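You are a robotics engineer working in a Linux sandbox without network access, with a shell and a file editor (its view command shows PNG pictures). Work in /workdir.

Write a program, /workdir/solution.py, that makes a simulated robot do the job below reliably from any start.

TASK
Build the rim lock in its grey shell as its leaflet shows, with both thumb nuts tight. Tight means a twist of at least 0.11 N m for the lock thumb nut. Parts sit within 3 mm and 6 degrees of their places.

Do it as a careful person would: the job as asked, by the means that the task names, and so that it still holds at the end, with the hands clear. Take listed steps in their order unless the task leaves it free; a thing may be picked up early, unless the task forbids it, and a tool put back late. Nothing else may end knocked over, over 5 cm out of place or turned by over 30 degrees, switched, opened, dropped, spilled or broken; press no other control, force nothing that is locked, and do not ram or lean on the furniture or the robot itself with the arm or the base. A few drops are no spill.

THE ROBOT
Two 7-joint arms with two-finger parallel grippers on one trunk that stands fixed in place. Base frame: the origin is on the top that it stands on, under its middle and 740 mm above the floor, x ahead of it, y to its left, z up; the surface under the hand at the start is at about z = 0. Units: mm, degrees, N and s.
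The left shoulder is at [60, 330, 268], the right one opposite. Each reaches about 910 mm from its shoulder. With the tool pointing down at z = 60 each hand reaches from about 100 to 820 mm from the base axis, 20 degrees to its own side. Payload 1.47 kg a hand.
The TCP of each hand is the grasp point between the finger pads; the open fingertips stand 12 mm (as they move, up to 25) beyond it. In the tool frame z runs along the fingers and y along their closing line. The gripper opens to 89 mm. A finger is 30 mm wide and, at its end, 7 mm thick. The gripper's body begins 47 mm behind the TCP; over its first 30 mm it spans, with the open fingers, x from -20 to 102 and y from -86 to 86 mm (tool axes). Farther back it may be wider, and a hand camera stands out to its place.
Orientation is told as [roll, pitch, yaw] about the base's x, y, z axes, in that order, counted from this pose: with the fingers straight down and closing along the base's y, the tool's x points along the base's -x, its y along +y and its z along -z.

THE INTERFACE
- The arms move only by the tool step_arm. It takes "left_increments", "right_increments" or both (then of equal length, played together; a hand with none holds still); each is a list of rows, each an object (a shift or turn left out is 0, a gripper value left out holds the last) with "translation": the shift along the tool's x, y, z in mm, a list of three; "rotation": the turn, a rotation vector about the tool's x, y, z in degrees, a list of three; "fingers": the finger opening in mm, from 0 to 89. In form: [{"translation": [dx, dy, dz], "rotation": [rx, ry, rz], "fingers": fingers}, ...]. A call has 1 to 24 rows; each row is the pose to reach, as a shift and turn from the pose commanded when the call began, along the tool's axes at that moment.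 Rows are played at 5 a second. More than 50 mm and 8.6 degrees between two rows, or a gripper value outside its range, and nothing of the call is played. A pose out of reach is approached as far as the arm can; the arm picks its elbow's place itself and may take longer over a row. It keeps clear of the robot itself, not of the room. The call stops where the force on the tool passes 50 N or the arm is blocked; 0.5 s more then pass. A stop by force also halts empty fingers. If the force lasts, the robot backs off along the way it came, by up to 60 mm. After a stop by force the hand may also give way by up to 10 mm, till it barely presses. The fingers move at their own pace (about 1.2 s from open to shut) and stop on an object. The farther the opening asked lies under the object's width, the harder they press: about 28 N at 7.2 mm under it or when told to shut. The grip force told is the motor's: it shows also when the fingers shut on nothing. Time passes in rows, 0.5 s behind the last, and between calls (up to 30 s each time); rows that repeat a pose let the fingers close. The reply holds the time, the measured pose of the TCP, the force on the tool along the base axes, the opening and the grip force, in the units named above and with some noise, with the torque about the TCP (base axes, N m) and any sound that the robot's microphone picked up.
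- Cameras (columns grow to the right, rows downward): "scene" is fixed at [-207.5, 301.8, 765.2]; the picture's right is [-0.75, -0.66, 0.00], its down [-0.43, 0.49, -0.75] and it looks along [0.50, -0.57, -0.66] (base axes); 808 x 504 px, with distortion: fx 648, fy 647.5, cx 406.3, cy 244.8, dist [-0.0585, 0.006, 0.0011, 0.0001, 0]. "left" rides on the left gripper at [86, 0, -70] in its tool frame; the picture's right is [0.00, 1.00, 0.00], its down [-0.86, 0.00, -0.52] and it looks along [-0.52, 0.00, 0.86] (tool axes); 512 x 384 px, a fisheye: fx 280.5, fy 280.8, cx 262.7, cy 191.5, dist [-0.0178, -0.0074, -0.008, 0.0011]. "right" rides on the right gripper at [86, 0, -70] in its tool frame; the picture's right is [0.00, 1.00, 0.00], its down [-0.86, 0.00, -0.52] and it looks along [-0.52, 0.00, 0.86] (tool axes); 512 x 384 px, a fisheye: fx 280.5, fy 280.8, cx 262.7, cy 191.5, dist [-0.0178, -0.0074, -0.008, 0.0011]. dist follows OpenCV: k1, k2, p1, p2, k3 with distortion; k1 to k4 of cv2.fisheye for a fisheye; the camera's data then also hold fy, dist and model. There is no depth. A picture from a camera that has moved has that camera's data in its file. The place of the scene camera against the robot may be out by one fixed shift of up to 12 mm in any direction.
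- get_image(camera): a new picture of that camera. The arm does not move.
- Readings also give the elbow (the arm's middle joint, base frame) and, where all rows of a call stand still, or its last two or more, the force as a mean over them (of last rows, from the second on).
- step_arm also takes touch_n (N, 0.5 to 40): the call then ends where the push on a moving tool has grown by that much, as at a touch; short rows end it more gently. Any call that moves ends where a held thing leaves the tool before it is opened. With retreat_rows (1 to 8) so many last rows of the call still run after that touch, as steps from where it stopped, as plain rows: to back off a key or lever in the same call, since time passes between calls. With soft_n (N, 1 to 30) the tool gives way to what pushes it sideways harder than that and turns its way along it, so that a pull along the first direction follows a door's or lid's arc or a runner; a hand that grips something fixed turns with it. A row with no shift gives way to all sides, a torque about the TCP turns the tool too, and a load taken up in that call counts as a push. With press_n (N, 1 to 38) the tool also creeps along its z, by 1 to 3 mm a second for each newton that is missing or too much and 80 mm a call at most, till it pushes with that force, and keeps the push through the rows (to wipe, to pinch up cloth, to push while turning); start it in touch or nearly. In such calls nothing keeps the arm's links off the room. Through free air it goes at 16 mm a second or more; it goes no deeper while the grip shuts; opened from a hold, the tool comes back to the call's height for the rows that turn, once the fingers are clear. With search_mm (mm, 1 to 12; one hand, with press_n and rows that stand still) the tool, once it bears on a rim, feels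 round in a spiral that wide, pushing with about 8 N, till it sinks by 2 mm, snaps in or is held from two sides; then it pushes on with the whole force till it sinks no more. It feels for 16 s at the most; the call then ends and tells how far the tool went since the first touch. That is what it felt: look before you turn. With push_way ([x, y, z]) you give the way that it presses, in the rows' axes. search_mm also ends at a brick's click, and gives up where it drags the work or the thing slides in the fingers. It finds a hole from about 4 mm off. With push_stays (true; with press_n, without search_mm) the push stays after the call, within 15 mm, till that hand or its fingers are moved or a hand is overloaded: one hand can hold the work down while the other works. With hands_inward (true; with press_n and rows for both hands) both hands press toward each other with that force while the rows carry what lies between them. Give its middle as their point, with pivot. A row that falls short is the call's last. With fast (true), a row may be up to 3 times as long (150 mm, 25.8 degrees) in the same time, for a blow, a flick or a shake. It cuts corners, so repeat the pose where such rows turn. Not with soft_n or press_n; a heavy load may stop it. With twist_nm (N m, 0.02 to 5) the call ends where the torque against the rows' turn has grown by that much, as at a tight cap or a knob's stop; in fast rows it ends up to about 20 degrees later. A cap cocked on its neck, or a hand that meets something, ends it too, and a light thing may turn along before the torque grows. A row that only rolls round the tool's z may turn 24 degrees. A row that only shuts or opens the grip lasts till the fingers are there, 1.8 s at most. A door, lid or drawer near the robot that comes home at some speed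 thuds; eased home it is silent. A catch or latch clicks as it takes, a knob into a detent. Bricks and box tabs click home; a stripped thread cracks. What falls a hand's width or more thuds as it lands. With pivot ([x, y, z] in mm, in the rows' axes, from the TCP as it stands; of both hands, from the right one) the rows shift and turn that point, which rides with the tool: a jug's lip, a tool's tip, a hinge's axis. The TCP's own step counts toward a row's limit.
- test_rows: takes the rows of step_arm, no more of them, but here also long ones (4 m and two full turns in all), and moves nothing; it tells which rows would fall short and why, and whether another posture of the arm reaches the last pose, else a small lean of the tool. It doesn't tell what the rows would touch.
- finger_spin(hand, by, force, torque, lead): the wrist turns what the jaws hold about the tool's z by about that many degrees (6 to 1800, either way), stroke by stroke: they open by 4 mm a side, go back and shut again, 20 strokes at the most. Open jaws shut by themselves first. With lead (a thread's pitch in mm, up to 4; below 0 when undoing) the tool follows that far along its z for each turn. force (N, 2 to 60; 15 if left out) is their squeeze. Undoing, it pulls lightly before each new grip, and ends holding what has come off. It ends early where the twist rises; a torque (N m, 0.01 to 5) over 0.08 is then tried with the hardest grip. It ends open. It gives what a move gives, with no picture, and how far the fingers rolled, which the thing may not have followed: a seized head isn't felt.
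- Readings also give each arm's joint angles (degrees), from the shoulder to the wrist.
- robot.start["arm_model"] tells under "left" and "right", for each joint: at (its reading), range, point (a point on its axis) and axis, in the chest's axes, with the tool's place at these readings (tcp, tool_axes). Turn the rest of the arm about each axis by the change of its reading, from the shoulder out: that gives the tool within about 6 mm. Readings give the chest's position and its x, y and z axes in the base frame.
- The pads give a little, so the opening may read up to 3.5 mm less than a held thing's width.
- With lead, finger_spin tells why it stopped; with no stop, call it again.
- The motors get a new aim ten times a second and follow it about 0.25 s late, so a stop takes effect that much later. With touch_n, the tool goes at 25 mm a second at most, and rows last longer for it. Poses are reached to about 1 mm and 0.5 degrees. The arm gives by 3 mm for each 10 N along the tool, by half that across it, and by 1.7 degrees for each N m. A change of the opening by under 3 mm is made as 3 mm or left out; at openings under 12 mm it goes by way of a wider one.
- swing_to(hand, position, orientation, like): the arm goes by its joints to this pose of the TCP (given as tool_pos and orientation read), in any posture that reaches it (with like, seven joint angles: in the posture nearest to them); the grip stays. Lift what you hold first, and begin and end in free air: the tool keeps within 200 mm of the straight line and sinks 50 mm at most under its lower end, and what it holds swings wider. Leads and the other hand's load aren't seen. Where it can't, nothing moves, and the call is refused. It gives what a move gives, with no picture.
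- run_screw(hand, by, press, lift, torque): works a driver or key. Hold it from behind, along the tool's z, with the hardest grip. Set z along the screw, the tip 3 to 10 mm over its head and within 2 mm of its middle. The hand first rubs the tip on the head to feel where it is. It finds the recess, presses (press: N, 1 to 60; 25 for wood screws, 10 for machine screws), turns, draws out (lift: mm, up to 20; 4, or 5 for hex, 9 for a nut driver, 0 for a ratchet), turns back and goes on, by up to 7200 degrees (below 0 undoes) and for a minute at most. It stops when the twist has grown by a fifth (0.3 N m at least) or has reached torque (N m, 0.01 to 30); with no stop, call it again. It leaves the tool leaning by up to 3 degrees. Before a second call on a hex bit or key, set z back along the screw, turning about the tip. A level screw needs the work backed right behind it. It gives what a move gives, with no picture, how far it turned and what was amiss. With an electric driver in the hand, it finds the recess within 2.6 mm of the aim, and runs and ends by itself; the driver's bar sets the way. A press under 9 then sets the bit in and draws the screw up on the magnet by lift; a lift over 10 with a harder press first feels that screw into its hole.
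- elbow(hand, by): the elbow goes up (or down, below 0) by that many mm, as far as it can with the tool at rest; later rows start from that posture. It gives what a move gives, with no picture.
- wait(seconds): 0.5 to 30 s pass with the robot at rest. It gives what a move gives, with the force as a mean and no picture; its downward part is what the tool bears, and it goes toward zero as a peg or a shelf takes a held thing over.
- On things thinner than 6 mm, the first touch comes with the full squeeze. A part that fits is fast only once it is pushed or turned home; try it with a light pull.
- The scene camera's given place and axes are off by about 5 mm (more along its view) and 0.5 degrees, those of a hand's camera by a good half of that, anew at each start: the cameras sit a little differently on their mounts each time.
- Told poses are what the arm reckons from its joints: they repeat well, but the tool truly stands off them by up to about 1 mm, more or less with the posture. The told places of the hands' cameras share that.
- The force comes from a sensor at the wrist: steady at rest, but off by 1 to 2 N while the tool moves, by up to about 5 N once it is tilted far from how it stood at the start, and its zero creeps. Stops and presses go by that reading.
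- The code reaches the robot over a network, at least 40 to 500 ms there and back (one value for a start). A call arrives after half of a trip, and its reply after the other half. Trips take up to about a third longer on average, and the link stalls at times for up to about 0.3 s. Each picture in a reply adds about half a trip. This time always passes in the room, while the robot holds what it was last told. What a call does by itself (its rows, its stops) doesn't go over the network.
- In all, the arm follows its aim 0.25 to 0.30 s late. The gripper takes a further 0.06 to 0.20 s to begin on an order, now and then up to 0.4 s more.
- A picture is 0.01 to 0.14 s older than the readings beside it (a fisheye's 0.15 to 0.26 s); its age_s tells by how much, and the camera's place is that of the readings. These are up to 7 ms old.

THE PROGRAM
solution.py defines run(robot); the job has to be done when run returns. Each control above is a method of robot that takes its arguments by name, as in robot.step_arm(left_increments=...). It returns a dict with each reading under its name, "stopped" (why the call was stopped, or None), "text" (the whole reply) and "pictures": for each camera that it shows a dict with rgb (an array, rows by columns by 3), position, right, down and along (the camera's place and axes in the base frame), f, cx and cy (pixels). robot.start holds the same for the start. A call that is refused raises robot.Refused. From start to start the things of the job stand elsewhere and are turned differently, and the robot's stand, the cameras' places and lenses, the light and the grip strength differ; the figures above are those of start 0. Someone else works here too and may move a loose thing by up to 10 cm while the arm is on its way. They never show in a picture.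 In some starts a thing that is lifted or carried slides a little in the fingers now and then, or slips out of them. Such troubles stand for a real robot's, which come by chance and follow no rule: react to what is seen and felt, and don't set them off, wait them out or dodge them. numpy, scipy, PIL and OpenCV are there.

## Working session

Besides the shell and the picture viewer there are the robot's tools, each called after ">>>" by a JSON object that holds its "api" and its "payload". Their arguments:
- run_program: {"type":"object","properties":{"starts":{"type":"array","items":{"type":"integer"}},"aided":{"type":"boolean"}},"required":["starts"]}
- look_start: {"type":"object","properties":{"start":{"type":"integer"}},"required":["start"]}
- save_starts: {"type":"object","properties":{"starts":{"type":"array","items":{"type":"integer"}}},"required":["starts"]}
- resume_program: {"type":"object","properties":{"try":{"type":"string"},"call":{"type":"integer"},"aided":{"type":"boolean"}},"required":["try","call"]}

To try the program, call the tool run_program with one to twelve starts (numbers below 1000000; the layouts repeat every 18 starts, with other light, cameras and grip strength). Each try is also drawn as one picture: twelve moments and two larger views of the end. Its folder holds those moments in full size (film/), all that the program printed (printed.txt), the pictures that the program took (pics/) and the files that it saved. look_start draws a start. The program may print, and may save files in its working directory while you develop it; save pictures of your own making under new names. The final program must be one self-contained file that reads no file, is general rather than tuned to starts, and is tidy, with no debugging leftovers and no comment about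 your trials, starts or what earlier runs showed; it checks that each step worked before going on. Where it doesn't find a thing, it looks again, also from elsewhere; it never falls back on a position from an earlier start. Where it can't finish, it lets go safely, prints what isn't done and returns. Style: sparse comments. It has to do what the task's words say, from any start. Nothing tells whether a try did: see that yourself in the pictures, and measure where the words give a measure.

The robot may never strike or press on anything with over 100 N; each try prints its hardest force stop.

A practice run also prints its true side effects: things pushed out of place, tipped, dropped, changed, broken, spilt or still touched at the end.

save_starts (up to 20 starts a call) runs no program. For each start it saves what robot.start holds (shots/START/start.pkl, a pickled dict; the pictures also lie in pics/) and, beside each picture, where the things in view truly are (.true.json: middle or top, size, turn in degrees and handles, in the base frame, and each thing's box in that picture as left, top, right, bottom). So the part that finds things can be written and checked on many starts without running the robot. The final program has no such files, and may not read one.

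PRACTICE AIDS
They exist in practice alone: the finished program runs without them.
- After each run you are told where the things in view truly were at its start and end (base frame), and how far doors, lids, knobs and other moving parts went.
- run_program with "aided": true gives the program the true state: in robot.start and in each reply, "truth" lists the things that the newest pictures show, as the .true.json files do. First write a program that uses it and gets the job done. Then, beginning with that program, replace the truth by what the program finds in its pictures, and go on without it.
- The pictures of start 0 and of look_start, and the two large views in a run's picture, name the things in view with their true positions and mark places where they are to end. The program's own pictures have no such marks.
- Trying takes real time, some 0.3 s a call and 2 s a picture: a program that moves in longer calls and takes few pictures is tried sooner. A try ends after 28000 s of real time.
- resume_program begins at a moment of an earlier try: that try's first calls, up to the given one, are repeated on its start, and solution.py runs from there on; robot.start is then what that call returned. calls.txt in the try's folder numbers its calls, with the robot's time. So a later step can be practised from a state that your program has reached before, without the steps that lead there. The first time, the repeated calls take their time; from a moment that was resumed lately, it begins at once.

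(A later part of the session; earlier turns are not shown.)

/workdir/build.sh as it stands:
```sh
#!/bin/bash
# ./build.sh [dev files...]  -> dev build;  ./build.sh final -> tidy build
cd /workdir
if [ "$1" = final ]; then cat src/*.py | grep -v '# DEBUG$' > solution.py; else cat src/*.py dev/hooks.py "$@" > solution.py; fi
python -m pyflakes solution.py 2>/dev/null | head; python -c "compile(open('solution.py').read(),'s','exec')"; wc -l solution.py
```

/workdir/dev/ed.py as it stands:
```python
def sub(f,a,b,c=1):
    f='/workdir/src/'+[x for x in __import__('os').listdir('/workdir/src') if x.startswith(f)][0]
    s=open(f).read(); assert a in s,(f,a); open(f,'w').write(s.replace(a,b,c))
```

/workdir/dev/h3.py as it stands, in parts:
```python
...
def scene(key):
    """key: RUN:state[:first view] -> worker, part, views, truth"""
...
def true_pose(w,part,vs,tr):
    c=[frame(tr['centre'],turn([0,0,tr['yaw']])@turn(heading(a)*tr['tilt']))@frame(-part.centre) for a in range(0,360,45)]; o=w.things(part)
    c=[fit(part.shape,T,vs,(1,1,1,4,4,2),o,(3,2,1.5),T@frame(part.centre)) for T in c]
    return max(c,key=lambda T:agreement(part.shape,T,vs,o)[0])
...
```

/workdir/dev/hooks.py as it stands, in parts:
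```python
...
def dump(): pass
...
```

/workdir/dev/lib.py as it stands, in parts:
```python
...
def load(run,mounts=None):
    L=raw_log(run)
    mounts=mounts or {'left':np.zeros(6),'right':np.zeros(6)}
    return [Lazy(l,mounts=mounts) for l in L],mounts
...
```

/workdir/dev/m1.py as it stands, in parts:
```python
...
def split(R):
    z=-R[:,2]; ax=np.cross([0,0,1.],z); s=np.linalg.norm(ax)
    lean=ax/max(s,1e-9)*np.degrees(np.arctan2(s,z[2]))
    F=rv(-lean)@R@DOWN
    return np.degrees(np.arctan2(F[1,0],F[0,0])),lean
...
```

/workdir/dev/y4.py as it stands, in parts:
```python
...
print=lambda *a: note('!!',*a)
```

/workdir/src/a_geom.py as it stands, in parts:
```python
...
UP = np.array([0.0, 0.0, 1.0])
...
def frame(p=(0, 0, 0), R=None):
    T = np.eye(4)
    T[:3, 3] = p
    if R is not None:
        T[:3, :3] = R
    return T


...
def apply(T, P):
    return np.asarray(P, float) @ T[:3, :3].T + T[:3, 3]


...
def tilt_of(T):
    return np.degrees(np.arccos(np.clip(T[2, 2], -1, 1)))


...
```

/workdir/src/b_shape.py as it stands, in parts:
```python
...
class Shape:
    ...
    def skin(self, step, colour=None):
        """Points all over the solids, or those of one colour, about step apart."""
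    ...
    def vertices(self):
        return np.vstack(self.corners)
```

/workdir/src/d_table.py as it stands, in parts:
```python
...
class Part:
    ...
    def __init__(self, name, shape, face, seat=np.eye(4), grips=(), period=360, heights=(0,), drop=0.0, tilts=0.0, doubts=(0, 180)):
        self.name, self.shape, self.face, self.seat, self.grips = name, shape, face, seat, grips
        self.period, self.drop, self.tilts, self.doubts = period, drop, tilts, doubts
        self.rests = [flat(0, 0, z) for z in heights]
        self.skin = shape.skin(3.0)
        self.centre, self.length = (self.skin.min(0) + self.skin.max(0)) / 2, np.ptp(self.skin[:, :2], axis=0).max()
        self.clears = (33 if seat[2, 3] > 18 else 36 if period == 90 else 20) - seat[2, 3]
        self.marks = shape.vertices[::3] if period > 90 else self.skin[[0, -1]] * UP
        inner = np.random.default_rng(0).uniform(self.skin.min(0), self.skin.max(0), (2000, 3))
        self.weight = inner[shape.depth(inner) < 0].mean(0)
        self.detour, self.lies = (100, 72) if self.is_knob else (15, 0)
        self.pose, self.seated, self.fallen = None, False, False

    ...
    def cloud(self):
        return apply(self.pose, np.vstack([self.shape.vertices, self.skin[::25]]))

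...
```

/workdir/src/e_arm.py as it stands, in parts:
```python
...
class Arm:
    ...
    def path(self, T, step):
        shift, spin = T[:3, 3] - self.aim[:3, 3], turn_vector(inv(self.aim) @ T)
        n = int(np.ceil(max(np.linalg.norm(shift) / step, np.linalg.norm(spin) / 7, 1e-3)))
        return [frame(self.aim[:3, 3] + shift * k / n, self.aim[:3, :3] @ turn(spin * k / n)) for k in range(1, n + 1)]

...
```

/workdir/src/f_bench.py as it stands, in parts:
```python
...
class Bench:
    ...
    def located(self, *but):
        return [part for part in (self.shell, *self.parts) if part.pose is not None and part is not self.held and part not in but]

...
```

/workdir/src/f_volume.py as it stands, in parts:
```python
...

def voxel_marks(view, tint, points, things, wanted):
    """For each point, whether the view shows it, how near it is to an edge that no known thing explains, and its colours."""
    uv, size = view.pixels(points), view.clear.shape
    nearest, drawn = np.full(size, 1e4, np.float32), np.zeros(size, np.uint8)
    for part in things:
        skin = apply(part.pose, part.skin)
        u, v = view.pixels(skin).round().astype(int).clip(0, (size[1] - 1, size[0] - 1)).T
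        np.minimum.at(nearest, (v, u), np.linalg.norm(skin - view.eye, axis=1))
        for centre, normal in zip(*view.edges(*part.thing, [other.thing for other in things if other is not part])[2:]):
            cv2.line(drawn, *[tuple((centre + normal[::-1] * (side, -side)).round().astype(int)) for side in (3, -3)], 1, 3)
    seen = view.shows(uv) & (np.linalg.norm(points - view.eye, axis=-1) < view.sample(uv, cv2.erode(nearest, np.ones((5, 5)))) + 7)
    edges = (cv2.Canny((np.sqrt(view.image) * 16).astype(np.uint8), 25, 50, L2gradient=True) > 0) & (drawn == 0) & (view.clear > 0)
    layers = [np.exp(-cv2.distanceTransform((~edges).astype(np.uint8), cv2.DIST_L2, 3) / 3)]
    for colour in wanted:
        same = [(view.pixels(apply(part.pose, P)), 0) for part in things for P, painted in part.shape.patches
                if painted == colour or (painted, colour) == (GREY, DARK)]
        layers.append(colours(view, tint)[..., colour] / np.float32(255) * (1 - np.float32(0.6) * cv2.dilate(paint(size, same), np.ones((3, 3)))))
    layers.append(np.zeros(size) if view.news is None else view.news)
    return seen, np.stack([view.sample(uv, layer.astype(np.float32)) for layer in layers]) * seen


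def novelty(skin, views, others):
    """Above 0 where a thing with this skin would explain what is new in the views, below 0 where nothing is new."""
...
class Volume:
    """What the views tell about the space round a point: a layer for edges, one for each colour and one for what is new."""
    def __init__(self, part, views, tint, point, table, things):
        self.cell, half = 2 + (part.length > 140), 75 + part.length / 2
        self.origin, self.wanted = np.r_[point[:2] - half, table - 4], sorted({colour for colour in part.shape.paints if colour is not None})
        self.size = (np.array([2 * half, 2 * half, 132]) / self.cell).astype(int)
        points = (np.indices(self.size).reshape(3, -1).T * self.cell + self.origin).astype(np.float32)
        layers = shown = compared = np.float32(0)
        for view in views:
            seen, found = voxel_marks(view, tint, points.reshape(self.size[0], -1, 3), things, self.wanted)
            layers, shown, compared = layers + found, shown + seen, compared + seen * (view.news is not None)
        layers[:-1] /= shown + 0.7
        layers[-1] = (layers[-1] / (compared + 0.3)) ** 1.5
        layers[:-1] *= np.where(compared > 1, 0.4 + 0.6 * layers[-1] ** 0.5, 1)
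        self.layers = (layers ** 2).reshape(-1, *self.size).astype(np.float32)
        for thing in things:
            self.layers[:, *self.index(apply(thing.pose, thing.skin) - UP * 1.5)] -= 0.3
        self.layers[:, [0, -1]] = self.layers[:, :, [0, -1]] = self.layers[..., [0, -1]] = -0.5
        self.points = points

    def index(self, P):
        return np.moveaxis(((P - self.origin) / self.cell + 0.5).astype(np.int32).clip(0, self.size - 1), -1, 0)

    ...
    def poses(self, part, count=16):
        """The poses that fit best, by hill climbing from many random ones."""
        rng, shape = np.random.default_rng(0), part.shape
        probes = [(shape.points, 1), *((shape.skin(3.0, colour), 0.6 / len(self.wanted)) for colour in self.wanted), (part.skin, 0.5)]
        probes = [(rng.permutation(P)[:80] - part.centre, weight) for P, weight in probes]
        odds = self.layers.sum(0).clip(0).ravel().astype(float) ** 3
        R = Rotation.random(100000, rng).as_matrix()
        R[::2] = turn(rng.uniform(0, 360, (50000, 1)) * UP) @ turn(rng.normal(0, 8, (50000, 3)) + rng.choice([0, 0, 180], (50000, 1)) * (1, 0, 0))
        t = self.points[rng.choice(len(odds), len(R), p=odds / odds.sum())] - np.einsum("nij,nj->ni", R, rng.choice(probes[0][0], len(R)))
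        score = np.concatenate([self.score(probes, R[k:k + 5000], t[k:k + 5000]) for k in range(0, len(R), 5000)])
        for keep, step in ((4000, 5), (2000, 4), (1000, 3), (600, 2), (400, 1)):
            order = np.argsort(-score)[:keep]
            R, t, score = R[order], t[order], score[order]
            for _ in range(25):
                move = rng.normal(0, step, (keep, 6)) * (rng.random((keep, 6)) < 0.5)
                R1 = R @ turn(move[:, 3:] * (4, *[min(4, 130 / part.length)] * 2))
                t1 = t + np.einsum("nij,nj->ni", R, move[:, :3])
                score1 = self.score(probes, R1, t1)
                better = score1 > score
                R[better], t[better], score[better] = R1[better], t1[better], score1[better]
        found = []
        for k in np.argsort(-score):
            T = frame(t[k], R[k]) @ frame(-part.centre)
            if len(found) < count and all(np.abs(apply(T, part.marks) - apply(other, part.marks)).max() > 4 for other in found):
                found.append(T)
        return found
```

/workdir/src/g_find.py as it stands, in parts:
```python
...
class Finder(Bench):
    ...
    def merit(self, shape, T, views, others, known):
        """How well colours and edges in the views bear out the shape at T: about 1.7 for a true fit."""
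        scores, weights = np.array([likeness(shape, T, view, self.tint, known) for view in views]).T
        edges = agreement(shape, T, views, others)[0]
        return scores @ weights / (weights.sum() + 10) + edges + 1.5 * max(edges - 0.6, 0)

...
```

```bash
cd /workdir && cat src/e_arm.py dev/hooks.py dev/h3.py dev/y4.py dev/d.sh dev/n.sh
```

```text
# ---------------------------------------------------------------- the arms

def wrist_turn(base, T):
    """The tool's turn away from the wrist's middle, at which the camera is on the side away from the shoulder."""
    axis = np.cross(UP, -T[:3, 2])
    upright = turn(-unit(axis) * np.degrees(np.arccos(np.clip(-T[2, 2], -1, 1)))) @ T[:3, :3]
    return wrap(bearing(upright[:, 0]) - bearing(T[:3, 3] - 150 * T[:3, 2] - base))


class Link:
    """The connection to the robot, with its newest readings."""

    def __init__(self, robot):
        self.robot, self.readings = robot, robot.start

    def call(self, name, **arguments):
        try:
            self.readings = getattr(self.robot, name)(**arguments)
        except self.robot.Refused as refusal:
            raise NoWay("the robot refuses the move") from refusal
        return self.readings


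class Arm:
    """One arm: its kinematics, its moves and its camera. aim is the pose last commanded."""

    def __init__(self, link, name):
        self.link, self.name = link, name
        start = link.robot.start
        model, chest = start["arm_model"][name], frame(start["chest position"], np.array(start["chest axes"]).T)
        self.zero, self.limits = np.array(model["at"]), np.array(model["range"])
        self.pivots, self.axes = apply(chest, model["point"]), unit(np.array(model["axis"]) @ chest[:3, :3].T)
        self.home = chest @ frame(model["tcp"], Rotation.from_matrix(np.array(model["tool_axes"]).T).as_matrix())
        self.base = self.pivots[0] * (1, 1, 0)
        self.sense = np.sign(self.axes[0, 2])
        self.mount = np.zeros(6)
        self.aim = self.pose

    def read(self, key):
        return self.link.readings[f"{self.name}_{key}"]

    @property
    def pose(self):
        roll, pitch, yaw = self.read("orientation")
        return frame(self.read("tool_pos"), tool(yaw, pitch, roll))

    @property
    def width(self):
        return self.read("gripper_width")

    @property
    def joints(self):
        return np.array(self.read("joint angles"))

    @property
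    def force(self):
        return np.array(self.link.readings.get(f"{self.name}_mean force", self.read("ft_force")))

    def forward(self, q):
        """The tool's pose at these joint angles, with the joints' places and axes."""
        T, pivots, axes = np.eye(4), [], []
        for R, pivot, axis in zip(turn(self.axes * (q - self.zero)[:, None]), self.pivots, self.axes):
            pivots.append(apply(T, pivot))
            axes.append(T[:3, :3] @ axis)
            T = T @ frame(pivot - R @ pivot, R)
        return T @ self.home, np.array(pivots), np.array(axes)

    def posture(self, T, fold=2.5, roll=16):
        """Joint angles for this pose with the elbow up and every joint off its end, or None."""
        azimuth = bearing(T[:3, 3] - 150 * T[:3, 2] - self.base)
        q = np.array([azimuth * self.sense, 0, 0, 125, 0, 55, -wrist_turn(self.base, T) * self.sense])
        free = [0, 1, 3, 4, 5, 6]
        for _ in range(40):
            at, pivots, axes = self.forward(q)
            error = np.r_[T[:3, 3] - at[:3, 3], 4 * turn_vector(T[:3, :3] @ at[:3, :3].T)]
            if np.abs(error).max() < 0.2:
                low, high = (self.limits + [[10, -10], [8, -8], [0, 0], [42, -fold], [95, -95], [108, -20], [roll, -roll]]).T
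                return q if np.all((low < q) & (q < high)) else None
            J = np.vstack([np.radians(np.cross(axes, at[:3, 3] - pivots)).T, 4 * axes.T])[:, free]
            step = np.linalg.solve(J.T @ J + 0.02 * np.eye(6), J.T @ error)
            q[free] += step * min(1, 25 / np.abs(step).max())
        return None

    def rows(self, poses, fingers=None):
        rows = []
        for T in poses:
            step = untwist(inv(self.aim) @ T)
            rows.append({"translation": step[:3].tolist(), "rotation": step[3:].tolist()})
            if fingers is not None:
                rows[-1]["fingers"] = float(np.clip(fingers, 0, 89))
        return rows

    def play(self, poses, fingers=None, **options):
        """Moves through the poses. Returns why it was stopped, if it was."""
        for k in range(0, len(poses), 24):
            part = poses[k:k + 24]
            reply = self.link.call("step_arm", **{f"{self.name}_increments": self.rows(part, fingers)}, **options)
            distance, angle = gap(self.pose, part[-1])
            if (reply["stopped"] and "changed by" not in reply["stopped"]) or "thud" in reply["text"] or (not reply["stopped"] and (distance > 12 or angle > 3)): note("  STOP", reply["stopped"], distance, angle, self.pose[:3, 3], self.width, [l for l in reply["text"].split("\n") if "sound" in l or "thud" in l])  # DEBUG
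            if reply["stopped"] or distance > 12 or angle > 3 or "press_n" in options:
                self.aim = self.pose
                return reply["stopped"] or ("fell short" if "press_n" not in options else None)
            self.aim = part[-1]
        return None

    def path(self, T, step):
        shift, spin = T[:3, 3] - self.aim[:3, 3], turn_vector(inv(self.aim) @ T)
        n = int(np.ceil(max(np.linalg.norm(shift) / step, np.linalg.norm(spin) / 7, 1e-3)))
        return [frame(self.aim[:3, 3] + shift * k / n, self.aim[:3, :3] @ turn(spin * k / n)) for k in range(1, n + 1)]

    def line(self, T, fingers=None, step=25, rest=1, **options):
        return self.play(self.path(T, step) + [T] * rest, fingers, **options)

    def toward(self, T):
        """The aim that puts the tool at T, given how far it stands off its aim now."""
        return T @ inv(self.pose) @ self.aim

    def settle(self, T):
        for _ in range(3):
            distance, angle = gap(self.pose, T)
            if (distance < 0.2 and angle < 0.25) or self.line(self.toward(T), step=3, touch_n=8):
                break

    def feel(self, T, step=2.0, force=3.0):
        """Goes gently to T. True if it touched something on the way."""
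        return bool(self.line(self.toward(T), step=step, touch_n=force))

    def grip(self, width, rows=2):
        self.play([self.aim] * rows, width)

    def swing(self, T, q):
        angles = Rotation.from_matrix(T[:3, :3] @ DOWN).as_euler("xyz", degrees=True)
        reply = self.link.call("swing_to", hand=self.name, position=T[:3, 3].tolist(), orientation=angles.tolist(), like=q.tolist())
        if reply["stopped"]: note("  SWING STOP", reply["stopped"], self.pose[:3, 3], self.width, [l for l in reply["text"].split("\n") if "sound" in l or "thud" in l])  # DEBUG
        self.aim = self.pose if reply["stopped"] or gap(self.pose, T)[0] > 4 else T
        return reply["stopped"]

    def look(self):
        self.link.call("wait", seconds=0.5)
        reply = self.link.robot.get_image(camera=self.name)
        log_view(self, reply)  # DEBUG
        return View(reply["pictures"][self.name], self.mount, self.pose, self.width)


def viewing(point, R, distance, slant=31.0):
    """The tool pose, turned as R, whose camera has the point at this distance, slant degrees off the tool's z."""
    ray = np.array([-np.sin(np.radians(slant)), 0, np.cos(np.radians(slant))])
    return frame(point - R @ (CAMERA[:3, 3] + ray * distance), R)


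import pickle, time
LOG=[]; TAG=['']; TRUTH={}
np.set_printoptions(precision=2,suppress=True,linewidth=200)
def _fmt(x):
    if isinstance(x,(float,np.floating)): return f'{x:.2f}'
    if isinstance(x,(tuple,list,np.ndarray)): return '('+' '.join(_fmt(y) for y in x)+')'
    return str(x)
def note(*a):
    with open('notes.txt','a') as f: f.write(' '.join(_fmt(x) for x in a)+'\n')
_print=print
def print(*a): note('!!',*a); _print(*a)
def log_view(self,r):
    T=self.pose
    l=(dict(tag=TAG[0],hand=self.name,pic=r['pictures'][self.name],p=T[:3,3],R=T[:3,:3],w=self.width,q=self.joints,truth=r.get('truth'),mount=self.mount.copy(),t=self.link.readings['time_s']))
    with open('log.pkl','ab') as f: pickle.dump(l,f)
    if LOG: LOG[-1]=None
    LOG.append(l)
TRUE_NAME={'dead bolt':'dead bolt','brass lever':'brass lock lever','black lever':'black lock lever','copper lever':'copper lock lever','latch bolt':'latch bolt','follower':'lock follower','latch spring':'latch spring','cover':'lock cover','knob':'door knob','first thumb nut':'lock thumb nut','second thumb nut':'lock thumb nut'}
def true_things(l):
    tr=l['truth'] or []
    return tr['things'] if isinstance(tr,dict) else tr
def truth_error(b,part):
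    c=[t for t in true_things(LOG[-1]) if t['name']==TRUE_NAME[part.name]]
    if not c: return ''
    t=min(c,key=lambda t:np.linalg.norm(t['centre']-part.middle))
    return f"[#{len(LOG)-1} true {t['centre']} yaw {t['yaw']} tilt {t['tilt']} | est {part.middle.round(1)} {yaw_of(part.pose):.1f}]"
def truth_in_hand(b,pose):
    part=b.held; c=[t for t in true_things(LOG[-1]) if t['name']==TRUE_NAME[part.name]]
    if not c: return ''
    m=apply(pose,part.centre); t=min(c,key=lambda t:np.linalg.norm(t['centre']-m))
    return f"[#{len(LOG)-1} d {(t['centre']-m).round(1)} dyaw {wrap(t['yaw']-yaw_of(pose)):.0f} tilt {t['tilt']}/{tilt_of(pose):.1f}]"
def dump(): pass
def save_state(w,name):
    import os
    raw=lambda v:(dict(rgb=v.rgb,f=v.focal[0],fy=v.focal[1],cx=v.centre[0],cy=v.centre[1],dist=v.dist),v.hand,v.width)
    k=len([f for f in os.listdir('.') if f.startswith('state_')])
    st=dict(start={k:v for k,v in w.link.robot.start.items() if k!='pictures'},t=w.link.readings['time_s'],pose=w.arm.pose,name=name,mount=w.arm.mount,views=list(map(raw,w.views)),record=list(map(raw,w.record)),
        parts=[(p.pose,p.seated,p.fallen) for p in [w.shell]+w.parts],**{a:getattr(w,a) for a in ('tint','table','tall','blocks','stands','inside')},nlog=len(LOG))
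    pickle.dump(st,open(f'state_{k}.pkl','wb')); note('STATE',k,name,st['t'],len(LOG))
def restore(st,robot):
    class Proxy:
        start=st['start']
        def __getattr__(s,a): return getattr(robot,a)
    w=Worker(Proxy()); w.arm.mount=st['mount']
    for a in ('tint','table','tall','blocks','stands','inside'): setattr(w,a,st[a])
    for a in ('views','record'): setattr(w,a,[View(p,w.arm.mount,h,x) for p,h,x in st[a]])
    for p,(T,s,f) in zip([w.shell]+w.parts,st['parts']): p.pose,p.seated,p.fallen=T,s,f
    return w
STARTS=np.array([[428.4, -402.3, 333.4], [345.0, -308.5, 349.2], [368.3, -465.9, 318.1], [347.4, -478.7, 376.5], [380.8, -533.9, 349.9], [433.8, -330.1, 282.4], [68.4, -730.4, 310.8], [369.6, -450.5, 311.6], [379.2, -428.3, 310.5], [68.3, -730.4, 341.9], [348.4, -538.3, 328.5], [68.5, -730.3, 319.4], [374.4, -519.8, 295.0], [67.6, -730.4, 326.6], [68.4, -730.2, 299.6], [185.9, -710.1, 319.2], [399.6, -425.1, 367.0], [348.3, -470.0, 356.4]])
def layout(robot): return int(np.linalg.norm(STARTS-robot.start['right_tool_pos'],axis=1).argmin())
def true_list(part): return [(t['centre'],t['yaw'],t['tilt']) for t in true_things(LOG[-1]) if t['name']==TRUE_NAME[part.name]]
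import sys; sys.path.insert(0,'/workdir/dev')
from lib import *
import lib; from h1 import TN
exec(open('/workdir/dev/hooks.py').read().split('def save_state')[1].join(['def save_state','']))
def scene(key):
    """key: RUN:state[:first view] -> worker, part, views, truth"""
    run,k,*first=key.split(':'); f=f'/tmp/scene_{key}.pkl'; st=pickle.load(open(f'/workdir/runs/{run}/state_{k}.pkl','rb'))
    if not os.path.exists(f): n=int(first[0]) if first else st['nlog']; pickle.dump(raw_log(run)[n:n+6],open(f,'wb'))
    L=pickle.load(open(f,'rb')); w=restore(st,FakeRobot(0)); part=w.named[st['name']]; set_arm(w,L[-1]); w.clears_body=lambda *a:True
    vs=[View(l['pic'],w.arm.mount,frame(l['p'],l['R']),l['w']) for l in L]
    for v,o in itertools.product(vs,w.record):
        if gap(v.hand,o.hand)[0]<4: v.compare(o)
    tr=min((t for l in L for t in true_of(l,TN[part.name])),key=lambda t:np.linalg.norm(t['centre']-part.middle))
    return w,part,vs,tr
def true_pose(w,part,vs,tr):
    c=[frame(tr['centre'],turn([0,0,tr['yaw']])@turn(heading(a)*tr['tilt']))@frame(-part.centre) for a in range(0,360,45)]; o=w.things(part)
    c=[fit(part.shape,T,vs,(1,1,1,4,4,2),o,(3,2,1.5),T@frame(part.centre)) for T in c]
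    return max(c,key=lambda T:agreement(part.shape,T,vs,o)[0])
import os
if __name__=='__main__':
  IM=[]
  for key in sys.argv[1:]:
    w,part,vs,tr=scene(key); T=true_pose(w,part,vs,tr); pt=part.middle; near=[o for o in w.located(part) if np.linalg.norm(o.middle-pt)<280]; others=[o.thing for o in near]
    V=Volume(part,vs,w.tint,pt,w.table,near); P=V.poses(part)
    probes=[part.shape.points]+[part.shape.skin(3.,c) for c in V.wanted]+[part.skin]
    for name,X in [('true',T)]+list(enumerate(P[:3])):
        print(key,name,apply(inv(w.shell.pose),apply(X,part.centre)).round(),round(tilt_of(X)),np.array([l[*V.index(apply(X,p))].mean() for l,p in zip(V.layers,probes)]),'merit %.2f nov %.2f'%(w.merit(part.shape,X,vs,others,()),novelty(apply(X,part.skin),vs,others)))
    for v in vs:
        c=v.pixels(apply(T,part.centre)).astype(int).clip(70,None); box=np.s_[c[1]-70:c[1]+70,c[0]-70:c[0]+70]
        im=(255*(v.rgb/255.)**0.6); 
        if v.news is not None: im[...,2]=np.maximum(im[...,2],v.news*255)
        IM.append(cv2.resize(im[box].astype(np.uint8),(280,280),interpolation=cv2.INTER_CUBIC))
  save('a',tile(IM,6))
def run(robot):
    n=layout(robot); rng=np.random.default_rng(n+100*SEED); w=Worker(robot)
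    todo={p.name for k,p in enumerate(w.parts) if WANT(k,n)}
    set_in,install=w.set_in,w.install
    def drop(part):
        if part.name not in todo: return set_in(part)
        todo.remove(part.name); w.drift=np.eye(4)
        w.travel(w.over(max(part.clears+19,45-part.seat[2,3])+rng.uniform(-15,10),(*(rng.normal(0,SPREAD,2)+BIAS),rng.normal(0,SPREAD*.8))))
        w.arm.grip(w.arm.width+12,3); w.plan.grip=Grip(0,0,0,200,None,None); note('DROP',part.name)
        w.recover(); save_state(w,part.name)
        raise Trouble('drop')
    def inst(part,aside=False):
        install(part,aside)
        if not todo and STOP: raise Trouble('done')
    w.set_in=drop; w.install=inst
    try: w.build()
    except Trouble as e: print(repr(e))
    w.finish()
print=lambda *a: note('!!',*a)
#!/bin/bash
# recovery notes of a run: dev/d.sh RUN [lines]
for d in /workdir/runs/$1*; do echo "# $(basename $d)"; awk '/resumed/{k=1} /DROP/{k=1; print} k&&/hunt|plan|push|rub|!!|put down|STOP|side/{print} /  check/{if(k)print; k=0}' $d/notes.txt | grep -v "!! drop;" | sed 's/\.[0-9][0-9]\([ )]\)/\1/g; s/; trying again//; s/^ *//; s/the fingers met something above/MET/; s/opening/op/; s/ seat False//' | awk '/^(hunt|DROP)/{printf "\n"} {printf "%s | ",substr($0,1,95)}' | head -${2:-30}; echo; grep -A12 Traceback $d/printed.txt | tail -4; done
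#!/bin/bash
# brief notes of a run
for d in /workdir/runs/$1_start*; do echo "# $(basename $d)"; awk '/^==/{p=$2" "$3} /!!|STOP|put down/{print p": "$0} /  down/{n[p]++} END{for(k in n) if(n[k]>2) print k" downs "n[k]}' $d/notes.txt | cut -c1-150 | uniq | head -${2:-14}; grep -A12 Traceback $d/printed.txt | tail -4; done
```

```bash
cd /workdir && cat dev/lib.py | head -60; cat dev/h1.py | head -34; ./build.sh; ls runs | tail -30 | tr '\n' ' '; ls runs/025*/state* runs/024*/state* 2>/dev/null | tr '\n' ' '; df -h /workdir | tail -1
```

```text
import glob,pickle,json,sys,time
for _f in sorted(glob.glob('/workdir/src/*.py')): exec(compile(open(_f).read(),_f,'exec'))
from geo import save,tile,grid
np.set_printoptions(precision=2,suppress=True,linewidth=160)
def raw_log(run):
    f=open((glob.glob(f'/workdir/runs/{run}/log.pkl') or glob.glob(f'/workdir/runs/{run}*/log.pkl'))[0],'rb'); L=[]
    while True:
        try: x=pickle.load(f)
        except (EOFError,pickle.UnpicklingError): return L
        L+=x if isinstance(x,list) else [x]
class Lazy(dict):
    def __missing__(l,k):
        l[k]=View(l['pic'],l['mounts'][l['hand']],frame(l['p'],l['R']),l['w']); return l[k]
def load(run,mounts=None):
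    L=raw_log(run)
    mounts=mounts or {'left':np.zeros(6),'right':np.zeros(6)}
    return [Lazy(l,mounts=mounts) for l in L],mounts
def draw(view,things,z=3,crop=True,g=0.7,size=None,others=()):
    pts=[]
    for i,(s,T) in enumerate(things):
        _,P,uv,n=view.edges(s,T,[t for j,t in enumerate(things) if j!=i]+list(others)); pts.append(uv)
    allp=np.vstack(pts); h,w=view.rgb.shape[:2]
    x0,y0,x1,y1=0,0,w,h
    if crop and len(allp):
        x0,y0=np.maximum(allp.min(0)-12,0).astype(int); x1,y1=np.minimum(allp.max(0)+12,(w,h)).astype(int)
    if size: z=size/max(x1-x0,y1-y0)
    im=cv2.resize((255*(view.rgb[y0:y1,x0:x1]/255.)**g).astype(np.uint8),None,fx=z,fy=z,interpolation=cv2.INTER_CUBIC)
    cols=[(255,0,255),(0,255,255),(255,0,0),(0,255,0),(0,0,255),(255,255,0)]
    for i,uv in enumerate(pts):
        for u,v in (uv-(x0,y0)+0.5)*z-0.5: cv2.circle(im,(int(round(u)),int(round(v))),1,cols[i%6],-1)
    return im
def fitdims(make,prm,free,sets,reaches=(4,3,2,2,1.5,1.5),psig=(5,5,0.0,0,0,5)):
    """sets: list of [T, views]; per-view slack is free"""
    prm=dict(prm); counts=[]; orig=Shape.count
    def rec(self,l): counts.append(orig(self,l)); return counts[-1]
    Shape.count=rec; make(**prm)
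    def build(p):
        it=iter(counts); Shape.count=lambda self,l: next(it); s=make(**p); return s
    views=[v for _,vs in sets for v in vs]; nf=len(free); p0=dict(prm)
    sigma=np.r_[[3.]*nf,list(psig)*len(sets),([0.25]*3+[0.04]*3)*len(views)]
    for reach in reaches:
        s=build(prm); ds=[build({**prm,k:prm[k]+0.01}) for k in free]; rows=[];offs=[];ws=[]; i=0
        for j,(T,vs) in enumerate(sets):
            for v in vs:
                idx,P,uv,n=v.edges(s,T)
                if len(P):
                    off,st=v.nearest_edges(uv,n,reach); pull=v.pull(P,uv,n); J=np.zeros((len(P),len(sigma))); eye=apply(inv(T),v.eye)
                    for k,d in enumerate(ds):
                        e=d.edges(eye)[0]
                        if len(e)==len(s.edges(eye)[0]): J[:,k]=np.sum((apply(T,e[idx])-P)/0.01*pull,1)
                    J[:,nf+6*j:nf+6*j+6]=motion_rows(P,pull,T); o=nf+6*len(sets)+6*i; J[:,o:o+6]=-motion_rows(P,pull,v.pose)
                    rows.append(J);offs.append(off);ws.append(edge_weight(st))
                i+=1
        state=np.r_[[prm[k]-p0[k] for k in free],np.zeros(6*len(sets)),np.concatenate([v.slack for v in views])]
        st=robust_step(np.vstack(rows),np.concatenate(offs),np.concatenate(ws),state,sigma,reach/2)
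        for k,key in enumerate(free): prm[key]+=st[k]
        for j in range(len(sets)): sets[j][0]=sets[j][0]@twist(st[nf+6*j:nf+6*j+6])
        for i,v in enumerate(views): o=nf+6*len(sets)+6*i; v.slack+=st[o:o+6]
    Shape.count=orig
    print({k:round(float(prm[k]),2) for k in free})
import sys; sys.path.insert(0,'/workdir/dev')
from lib import *
import os,types
CASES={'0':('021_start0','dead bolt',None),'2':('021_start2','black lever',None),'5':('021_start5','black lever',None),'4':('021_start4','latch bolt',None),
 '7':('021_start7','latch spring',None),'17':('021_start17','first thumb nut',None),'15':('021_start15','knob',None),'16':('021_start16','latch bolt',None),'13':('021_start13','cover',None),
 'c':('020_start6','copper lever',[59,60]),'k':('020_start9','knob',[129,130])}
TN={'dead bolt':'dead bolt','brass lever':'brass lock lever','black lever':'black lock lever','copper lever':'copper lock lever','latch bolt':'latch bolt','follower':'lock follower','latch spring':'latch spring','cover':'lock cover','knob':'door knob','first thumb nut':'lock thumb nut','second thumb nut':'lock thumb nut'}
def case(key):
    run,name,ids=CASES[key]; f=f'/tmp/case_{key}.pkl'
    if not os.path.exists(f):
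        L,w=revive(run); ids=ids or [i for i,l in enumerate(L) if l['tag']=='drop']
        pickle.dump(dict(L=[{k:v for k,v in L[i].items() if k!='view'} for i in list(range(9))+ids],mount=w.arm.mount,tint=w.tint,S=w.shell.pose,tall=w.tall,blocks=w.blocks,poses=[p.pose for p in w.parts]),open(f,'wb'))
    d=pickle.load(open(f,'rb')); w=Worker(FakeRobot(int(run.split('start')[1]))); w.arm.mount=d['mount']; w.tint=d['tint']; w.shell.pose=d['S']; w.table=d['S'][2,3]-22; w.tall=d['tall']; w.blocks=d['blocks']
    vs=[View(l['pic'],d['mount'],frame(l['p'],l['R']),l['w']) for l in d['L']]; w.views=vs[:9]; part=w.named[name]; k=w.parts.index(part)
    for i,(p,T) in enumerate(zip(w.parts,d['poses'])):
        p.pose=T
        if i<k: p.pose=w.shell.pose@p.seat; p.seated=True
    part.pose=None; set_arm(w,d['L'][-1])
    tr=[t for l in d['L'][9:] for t in true_of(l,TN[name])]; tr=max(tr,key=lambda t:t['centre'][2])
    return w,part,vs[9:],tr
if __name__=='__main__':
  for key in sys.argv[1:] or CASES:
    w,part,views,tr=case(key); t0=time.time(); pt=np.array(tr['centre'])+(20,-15,0)
    things=[p for p in w.located(part) if np.linalg.norm(p.middle-pt)<250]
    V=Volume(part,views,w.tint,pt,w.table,things); t1=time.time(); P=V.poses(part); t2=time.time()
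    others=w.things(part); res=[]
    for T in P:
        F=fit(part.shape,T,views,(3,3,3,8,8,8),others,(6,4,3,2,1.5,1.5),axes=T@frame(part.centre))
        res.append((w.merit(part.shape,F,views,others,()),agreement(part.shape,F,views,others)[0],F,T))
    print(key,part.name,tr['centre'],tr['yaw'],tr['tilt'],'times %.1f %.1f %.1f'%(t1-t0,t2-t1,time.time()-t2))
    for k in np.argsort([-r[0] for r in res])[:3]:
        m,a,F,T=res[k]; print('   ',k,'%.2f %.2f'%(m,a),apply(F,part.centre).round(),round(yaw_of(F)),round(tilt_of(F)),'from',apply(T,part.centre).round(),round(yaw_of(T)),round(tilt_of(T)))
2148 solution.py
022_start8 023_start0 023_start1 023_start13 023_start15 023_start16 023_start2 023_start3 023_start4 023_start5 023_start7 023_start8 023_start9 024_start0 024_start12 024_start13 024_start14 024_start15 024_start16 024_start2 024_start4 024_start5 024_start7 024_start8 024_start9 025_start0 025_start12 025_start14 025_start4 025_start7 runs/025_start0/state_0.pkl runs/025_start12/state_0.pkl runs/025_start12/state_1.pkl runs/025_start12/state_2.pkl runs/025_start14/state_0.pkl runs/025_start14/state_1.pkl runs/025_start4/state_0.pkl runs/025_start4/state_1.pkl runs/025_start4/state_2.pkl runs/025_start7/state_0.pkl runs/025_start7/state_1.pkl /dev/vda        252G  9.8G   72G  12% /
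```

```bash
cd /workdir && cp -r src bak/src_0410 && cat > /tmp/e.py <<'EOF'
import sys; sys.path.insert(0,'/workdir/dev')
from ed import sub
sub('f_v','''        self.layers = (layers ** 2).reshape(-1, *self.size).astype(np.float32)
        for thing in things:
            self.layers[:, *self.index(apply(thing.pose, thing.skin) - UP * 1.5)] -= 0.3
''','''        layers = (layers ** 2).reshape(len(layers), -1).astype(np.float32)
        layers[:, points[:, 2] < table - 1] = -0.5
        for thing in things:
            within = np.flatnonzero(np.all((points > thing.cloud.min(0)) & (points < thing.cloud.max(0)), 1))
            depth = thing.shape.depth(apply(inv(thing.pose), points[within]))
            layers[:, within] -= SK * (depth < 0.3) + 0.6 * (depth < -1.5)
        self.layers = layers.reshape(-1, *self.size)
''')
sub('f_v','def voxel_marks','SK, OC = 0.15, 7\ndef voxel_marks')
sub('f_v','np.ones((5, 5)))) + 7)','np.ones((5, 5)))) + OC)')
EOF
python /tmp/e.py
cat > dev/h5.py <<'EOF'
"""Volume proposals: rank of the first proposal near the truth"""
from h3 import *
import h3
KEYS='025_start0:0 025_start4:0 025_start4:1 025_start4:2 025_start14:0 025_start14:1 025_start12:0 025_start12:1 025_start12:2 025_start7:0 025_start7:1'.split()
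def off(part,A,B):
    a,b=apply(A,part.skin[::7]),apply(B,part.skin)
    return spatial.cKDTree(b).query(a)[0].max()
def prep(key):
    w,part,vs,tr=scene(key); f=f'/tmp/true_{key}.pkl'
    if not os.path.exists(f): pickle.dump(true_pose(w,part,vs,tr),open(f,'wb'))
    return w,part,vs,tr,pickle.load(open(f,'rb'))
if __name__=='__main__':
  for key in KEYS:
    w,part,vs,tr,T=prep(key); pt=part.middle; near=[o for o in w.located(part) if np.linalg.norm(o.middle-pt)<280]
    out=f"{key} {part.name} {apply(inv(w.shell.pose),apply(T,part.centre)).round()} tilt {tilt_of(T):.0f}/{tr['tilt']:.0f}"
    for sk,oc in eval(sys.argv[1]):
        lib.SK,lib.OC=sk,oc; t0=time.time()
        V=Volume(part,vs,w.tint,pt,w.table,near); P=V.poses(part); d=np.array([off(part,X,T) for X in P])
        out+=f" | {np.argmax(d<6) if d.min()<6 else -1} {d.min():.1f} {time.time()-t0:.0f}s"
    print(out,flush=True)
EOF
cd dev && timeout 550 python -u h5.py "[(0.15,7),(0.0,4)]" 2>&1 | tail -20
```

```text
025_start0:0 brass lever [ -5. -42.   8.] tilt 31/32 | -1 8.7 3s | -1 6.6 3s
025_start4:0 brass lever [ -7. -30.   5.] tilt 1/0 | 0 2.4 3s | 0 2.2 3s
025_start4:1 black lever [-10. -42.   8.] tilt 32/32 | 0 2.3 3s | 0 2.0 3s
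025_start4:2 copper lever [-10. -42.   9.] tilt 38/37 | 0 1.2 3s | 0 2.1 3s
025_start14:0 brass lever [ -6. -42.   8.] tilt 32/32 | 4 4.8 3s | 11 2.2 3s
025_start14:1 black lever [ -5. -42.   7.] tilt 31/31 | 8 5.1 3s | 2 1.2 3s
025_start12:0 brass lever [ -9. -34.  12.] tilt 40/40 | 0 1.2 3s | 0 1.5 3s
025_start12:1 black lever [-11. -44.  15.] tilt 140/141 | 3 2.0 3s | 0 2.1 3s
025_start12:2 copper lever [ -3. -42.   9.] tilt 37/38 | 0 2.4 3s | 0 2.8 2s
025_start7:0 black lever [  4. -40.  21.] tilt 4/4 | 0 1.8 3s | 0 1.2 3s
025_start7:1 copper lever [ -0. -43.   9.] tilt 140/141 | 0 3.8 3s | 0 1.8 3s
```

```bash
cd /workdir/dev && timeout 550 python -u h5.py "[(0.0,2.5),(0.05,4),(-0.03,4)]" 2>&1 | tail -20; python - <<'EOF'
import sys; sys.path.insert(0,'/workdir/dev')
from h5 import *
w,part,vs,tr,T=prep('025_start0:0'); pt=part.middle; near=[o for o in w.located(part) if np.linalg.norm(o.middle-pt)<280]; others=[o.thing for o in near]
lib.SK,lib.OC=0,4
V=Volume(part,vs,w.tint,pt,w.table,near); P=V.poses(part)
probes=[part.shape.points]+[part.shape.skin(3.,c) for c in V.wanted]+[part.skin]
for name,X in [('true',T)]+list(enumerate(P[:6])):
    print(name,apply(inv(w.shell.pose),apply(X,part.centre)).round(),round(tilt_of(X)),np.array([l[*V.index(apply(X,p))].mean() for l,p in zip(V.layers,probes)]),'merit %.2f nov %.2f'%(w.merit(part.shape,X,vs,others,()),novelty(apply(X,part.skin),vs,others)))
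EOF
```

```text
025_start0:0 brass lever [ -5. -42.   8.] tilt 31/32 | 11 5.5 3s | -1 8.5 2s | 15 3.1 2s
025_start4:0 brass lever [ -7. -30.   5.] tilt 1/0 | 0 2.4 3s | 0 2.5 3s | 0 2.2 3s
025_start4:1 black lever [-10. -42.   8.] tilt 32/32 | 7 2.6 3s | 0 1.7 3s | 0 2.1 3s
025_start4:2 copper lever [-10. -42.   9.] tilt 38/37 | 0 1.5 3s | 0 1.8 3s | 0 1.6 3s
025_start14:0 brass lever [ -6. -42.   8.] tilt 32/32 | -1 6.8 3s | 9 2.1 3s | 9 2.8 3s
025_start14:1 black lever [ -5. -42.   7.] tilt 31/31 | 15 1.7 3s | 4 2.2 2s | 2 2.3 2s
025_start12:0 brass lever [ -9. -34.  12.] tilt 40/40 | 0 1.1 3s | 0 1.1 3s | 0 1.8 3s
025_start12:1 black lever [-11. -44.  15.] tilt 140/141 | 0 1.8 3s | 0 2.0 3s | 0 1.7 3s
025_start12:2 copper lever [ -3. -42.   9.] tilt 37/38 | 0 1.5 3s | 0 1.0 2s | 0 2.0 3s
025_start7:0 black lever [  4. -40.  21.] tilt 4/4 | 0 1.6 3s | 0 2.1 3s | 0 1.1 3s
025_start7:1 copper lever [ -0. -43.   9.] tilt 140/141 | 0 2.6 3s | 0 1.9 2s | 0 1.3 2s
true [ -5. -42.   8.] 31 [0.35 0.33 0.73] merit 1.42 nov 0.22
0 [ -5. -44.  11.] 74 [0.35 0.46 0.77] merit 0.76 nov 0.05
1 [ -5. -46.  11.] 88 [0.35 0.46 0.75] merit 0.64 nov 0.03
2 [ -5. -44.  12.] 105 [0.34 0.45 0.77] merit 0.74 nov 0.05
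3 [ -5. -46.  11.] 93 [0.35 0.46 0.76] merit 0.64 nov 0.03
4 [ -9. -45.  12.] 73 [0.35 0.44 0.76] merit 0.71 nov 0.06
5 [ -6. -44.  12.] 105 [0.34 0.45 0.77] merit 0.73 nov 0.05
```

```bash
cd /workdir && cat > /tmp/e.py <<'EOF'
import sys; sys.path.insert(0,'/workdir/dev')
from ed import sub
sub('f_v','''            depth = thing.shape.depth(apply(inv(thing.pose), points[within]))
            layers[:, within] -= SK * (depth < 0.3) + 0.6 * (depth < -1.5)
''','''            layers[:, within] -= 0.6 * (thing.shape.depth(apply(inv(thing.pose), points[within])) < -1.2)
''')
sub('f_v','SK, OC = 0.15, 7\n','')
sub('f_v','+ OC)','+ 4)')
sub('f_v','''            order = np.argsort(-score)[:keep]
            R, t, score = R[order], t[order], score[order]
''','''            order = np.argsort(-score)
            leaders = np.unique(np.c_[R[order, :, 2] * 3, t[order] / 12].round(), axis=0, return_index=True)[1]
            order = order[np.argsort(-score[order] - BON * np.isin(np.arange(len(order)), leaders))[:keep]]
            R, t, score = R[order], t[order], score[order]
''')
sub('f_v','''        found = []
        for k in np.argsort(-score):
            T = frame(t[k], R[k]) @ frame(-part.centre)
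            if len(found) < count and all(np.abs(apply(T, part.marks) - apply(other, part.marks)).max() > 4 for other in found):
                found.append(T)
        return found
''','''        found, tree = [], spatial.cKDTree(part.skin)
        for k in np.argsort(-score):
            T = frame(t[k], R[k]) @ frame(-part.centre)
            if len(found) < count and all(tree.query(apply(inv(T) @ other, shape.vertices))[0].max() > SEP for other in found):
                found.append(T)
        return found
''')
sub('f_v','def voxel_marks','BON, SEP = 0.1, 4\ndef voxel_marks')
sub('d_t','''        self.marks = shape.vertices[::3] if period > 90 else self.skin[[0, -1]] * UP
''','')
EOF
python /tmp/e.py; grep -n "\.marks" src/*.py; sed -i 's/lib.SK,lib.OC=sk,oc/lib.BON,lib.SEP=sk,oc/' dev/h5.py; cd dev;  timeout 550 python -u h5.py "[(0.0,4),(0.1,4),(0.1,5.5),(0.2,5.5)]" 2>&1 | tail -20
```

```text
025_start0:0 brass lever [ -5. -42.   8.] tilt 31/32 | -1 6.6 3s | 10 2.2 3s | 6 2.2 3s | 5 2.7 3s
025_start4:0 brass lever [ -7. -30.   5.] tilt 1/0 | 0 2.4 3s | 0 2.4 3s | 0 2.8 3s | 0 3.0 3s
025_start4:1 black lever [-10. -42.   8.] tilt 32/32 | 0 1.9 3s | 0 2.0 3s | 0 2.0 3s | 0 2.5 3s
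025_start4:2 copper lever [-10. -42.   9.] tilt 38/37 | 0 2.1 3s | 0 1.5 3s | 0 2.9 3s | 0 2.5 3s
025_start14:0 brass lever [ -6. -42.   8.] tilt 32/32 | 3 3.5 3s | 5 1.9 3s | 3 1.9 3s | 6 2.5 3s
025_start14:1 black lever [ -5. -42.   7.] tilt 31/31 | 1 1.3 3s | 0 2.8 2s | 0 2.8 3s | 1 1.4 3s
025_start12:0 brass lever [ -9. -34.  12.] tilt 40/40 | 0 1.7 3s | 0 2.0 3s | 0 2.0 3s | 0 2.7 3s
025_start12:1 black lever [-11. -44.  15.] tilt 140/141 | 0 2.0 3s | 0 1.9 3s | 0 2.6 3s | 0 2.7 3s
025_start12:2 copper lever [ -3. -42.   9.] tilt 37/38 | 0 2.0 3s | 0 2.2 3s | 0 2.2 3s | 0 1.6 3s
025_start7:0 black lever [  4. -40.  21.] tilt 4/4 | 0 1.9 3s | 0 1.6 3s | 0 1.6 3s | 1 2.7 3s
025_start7:1 copper lever [ -0. -43.   9.] tilt 140/141 | 0 2.0 3s | 0 2.0 3s | 0 2.3 3s | 0 1.3 3s
```

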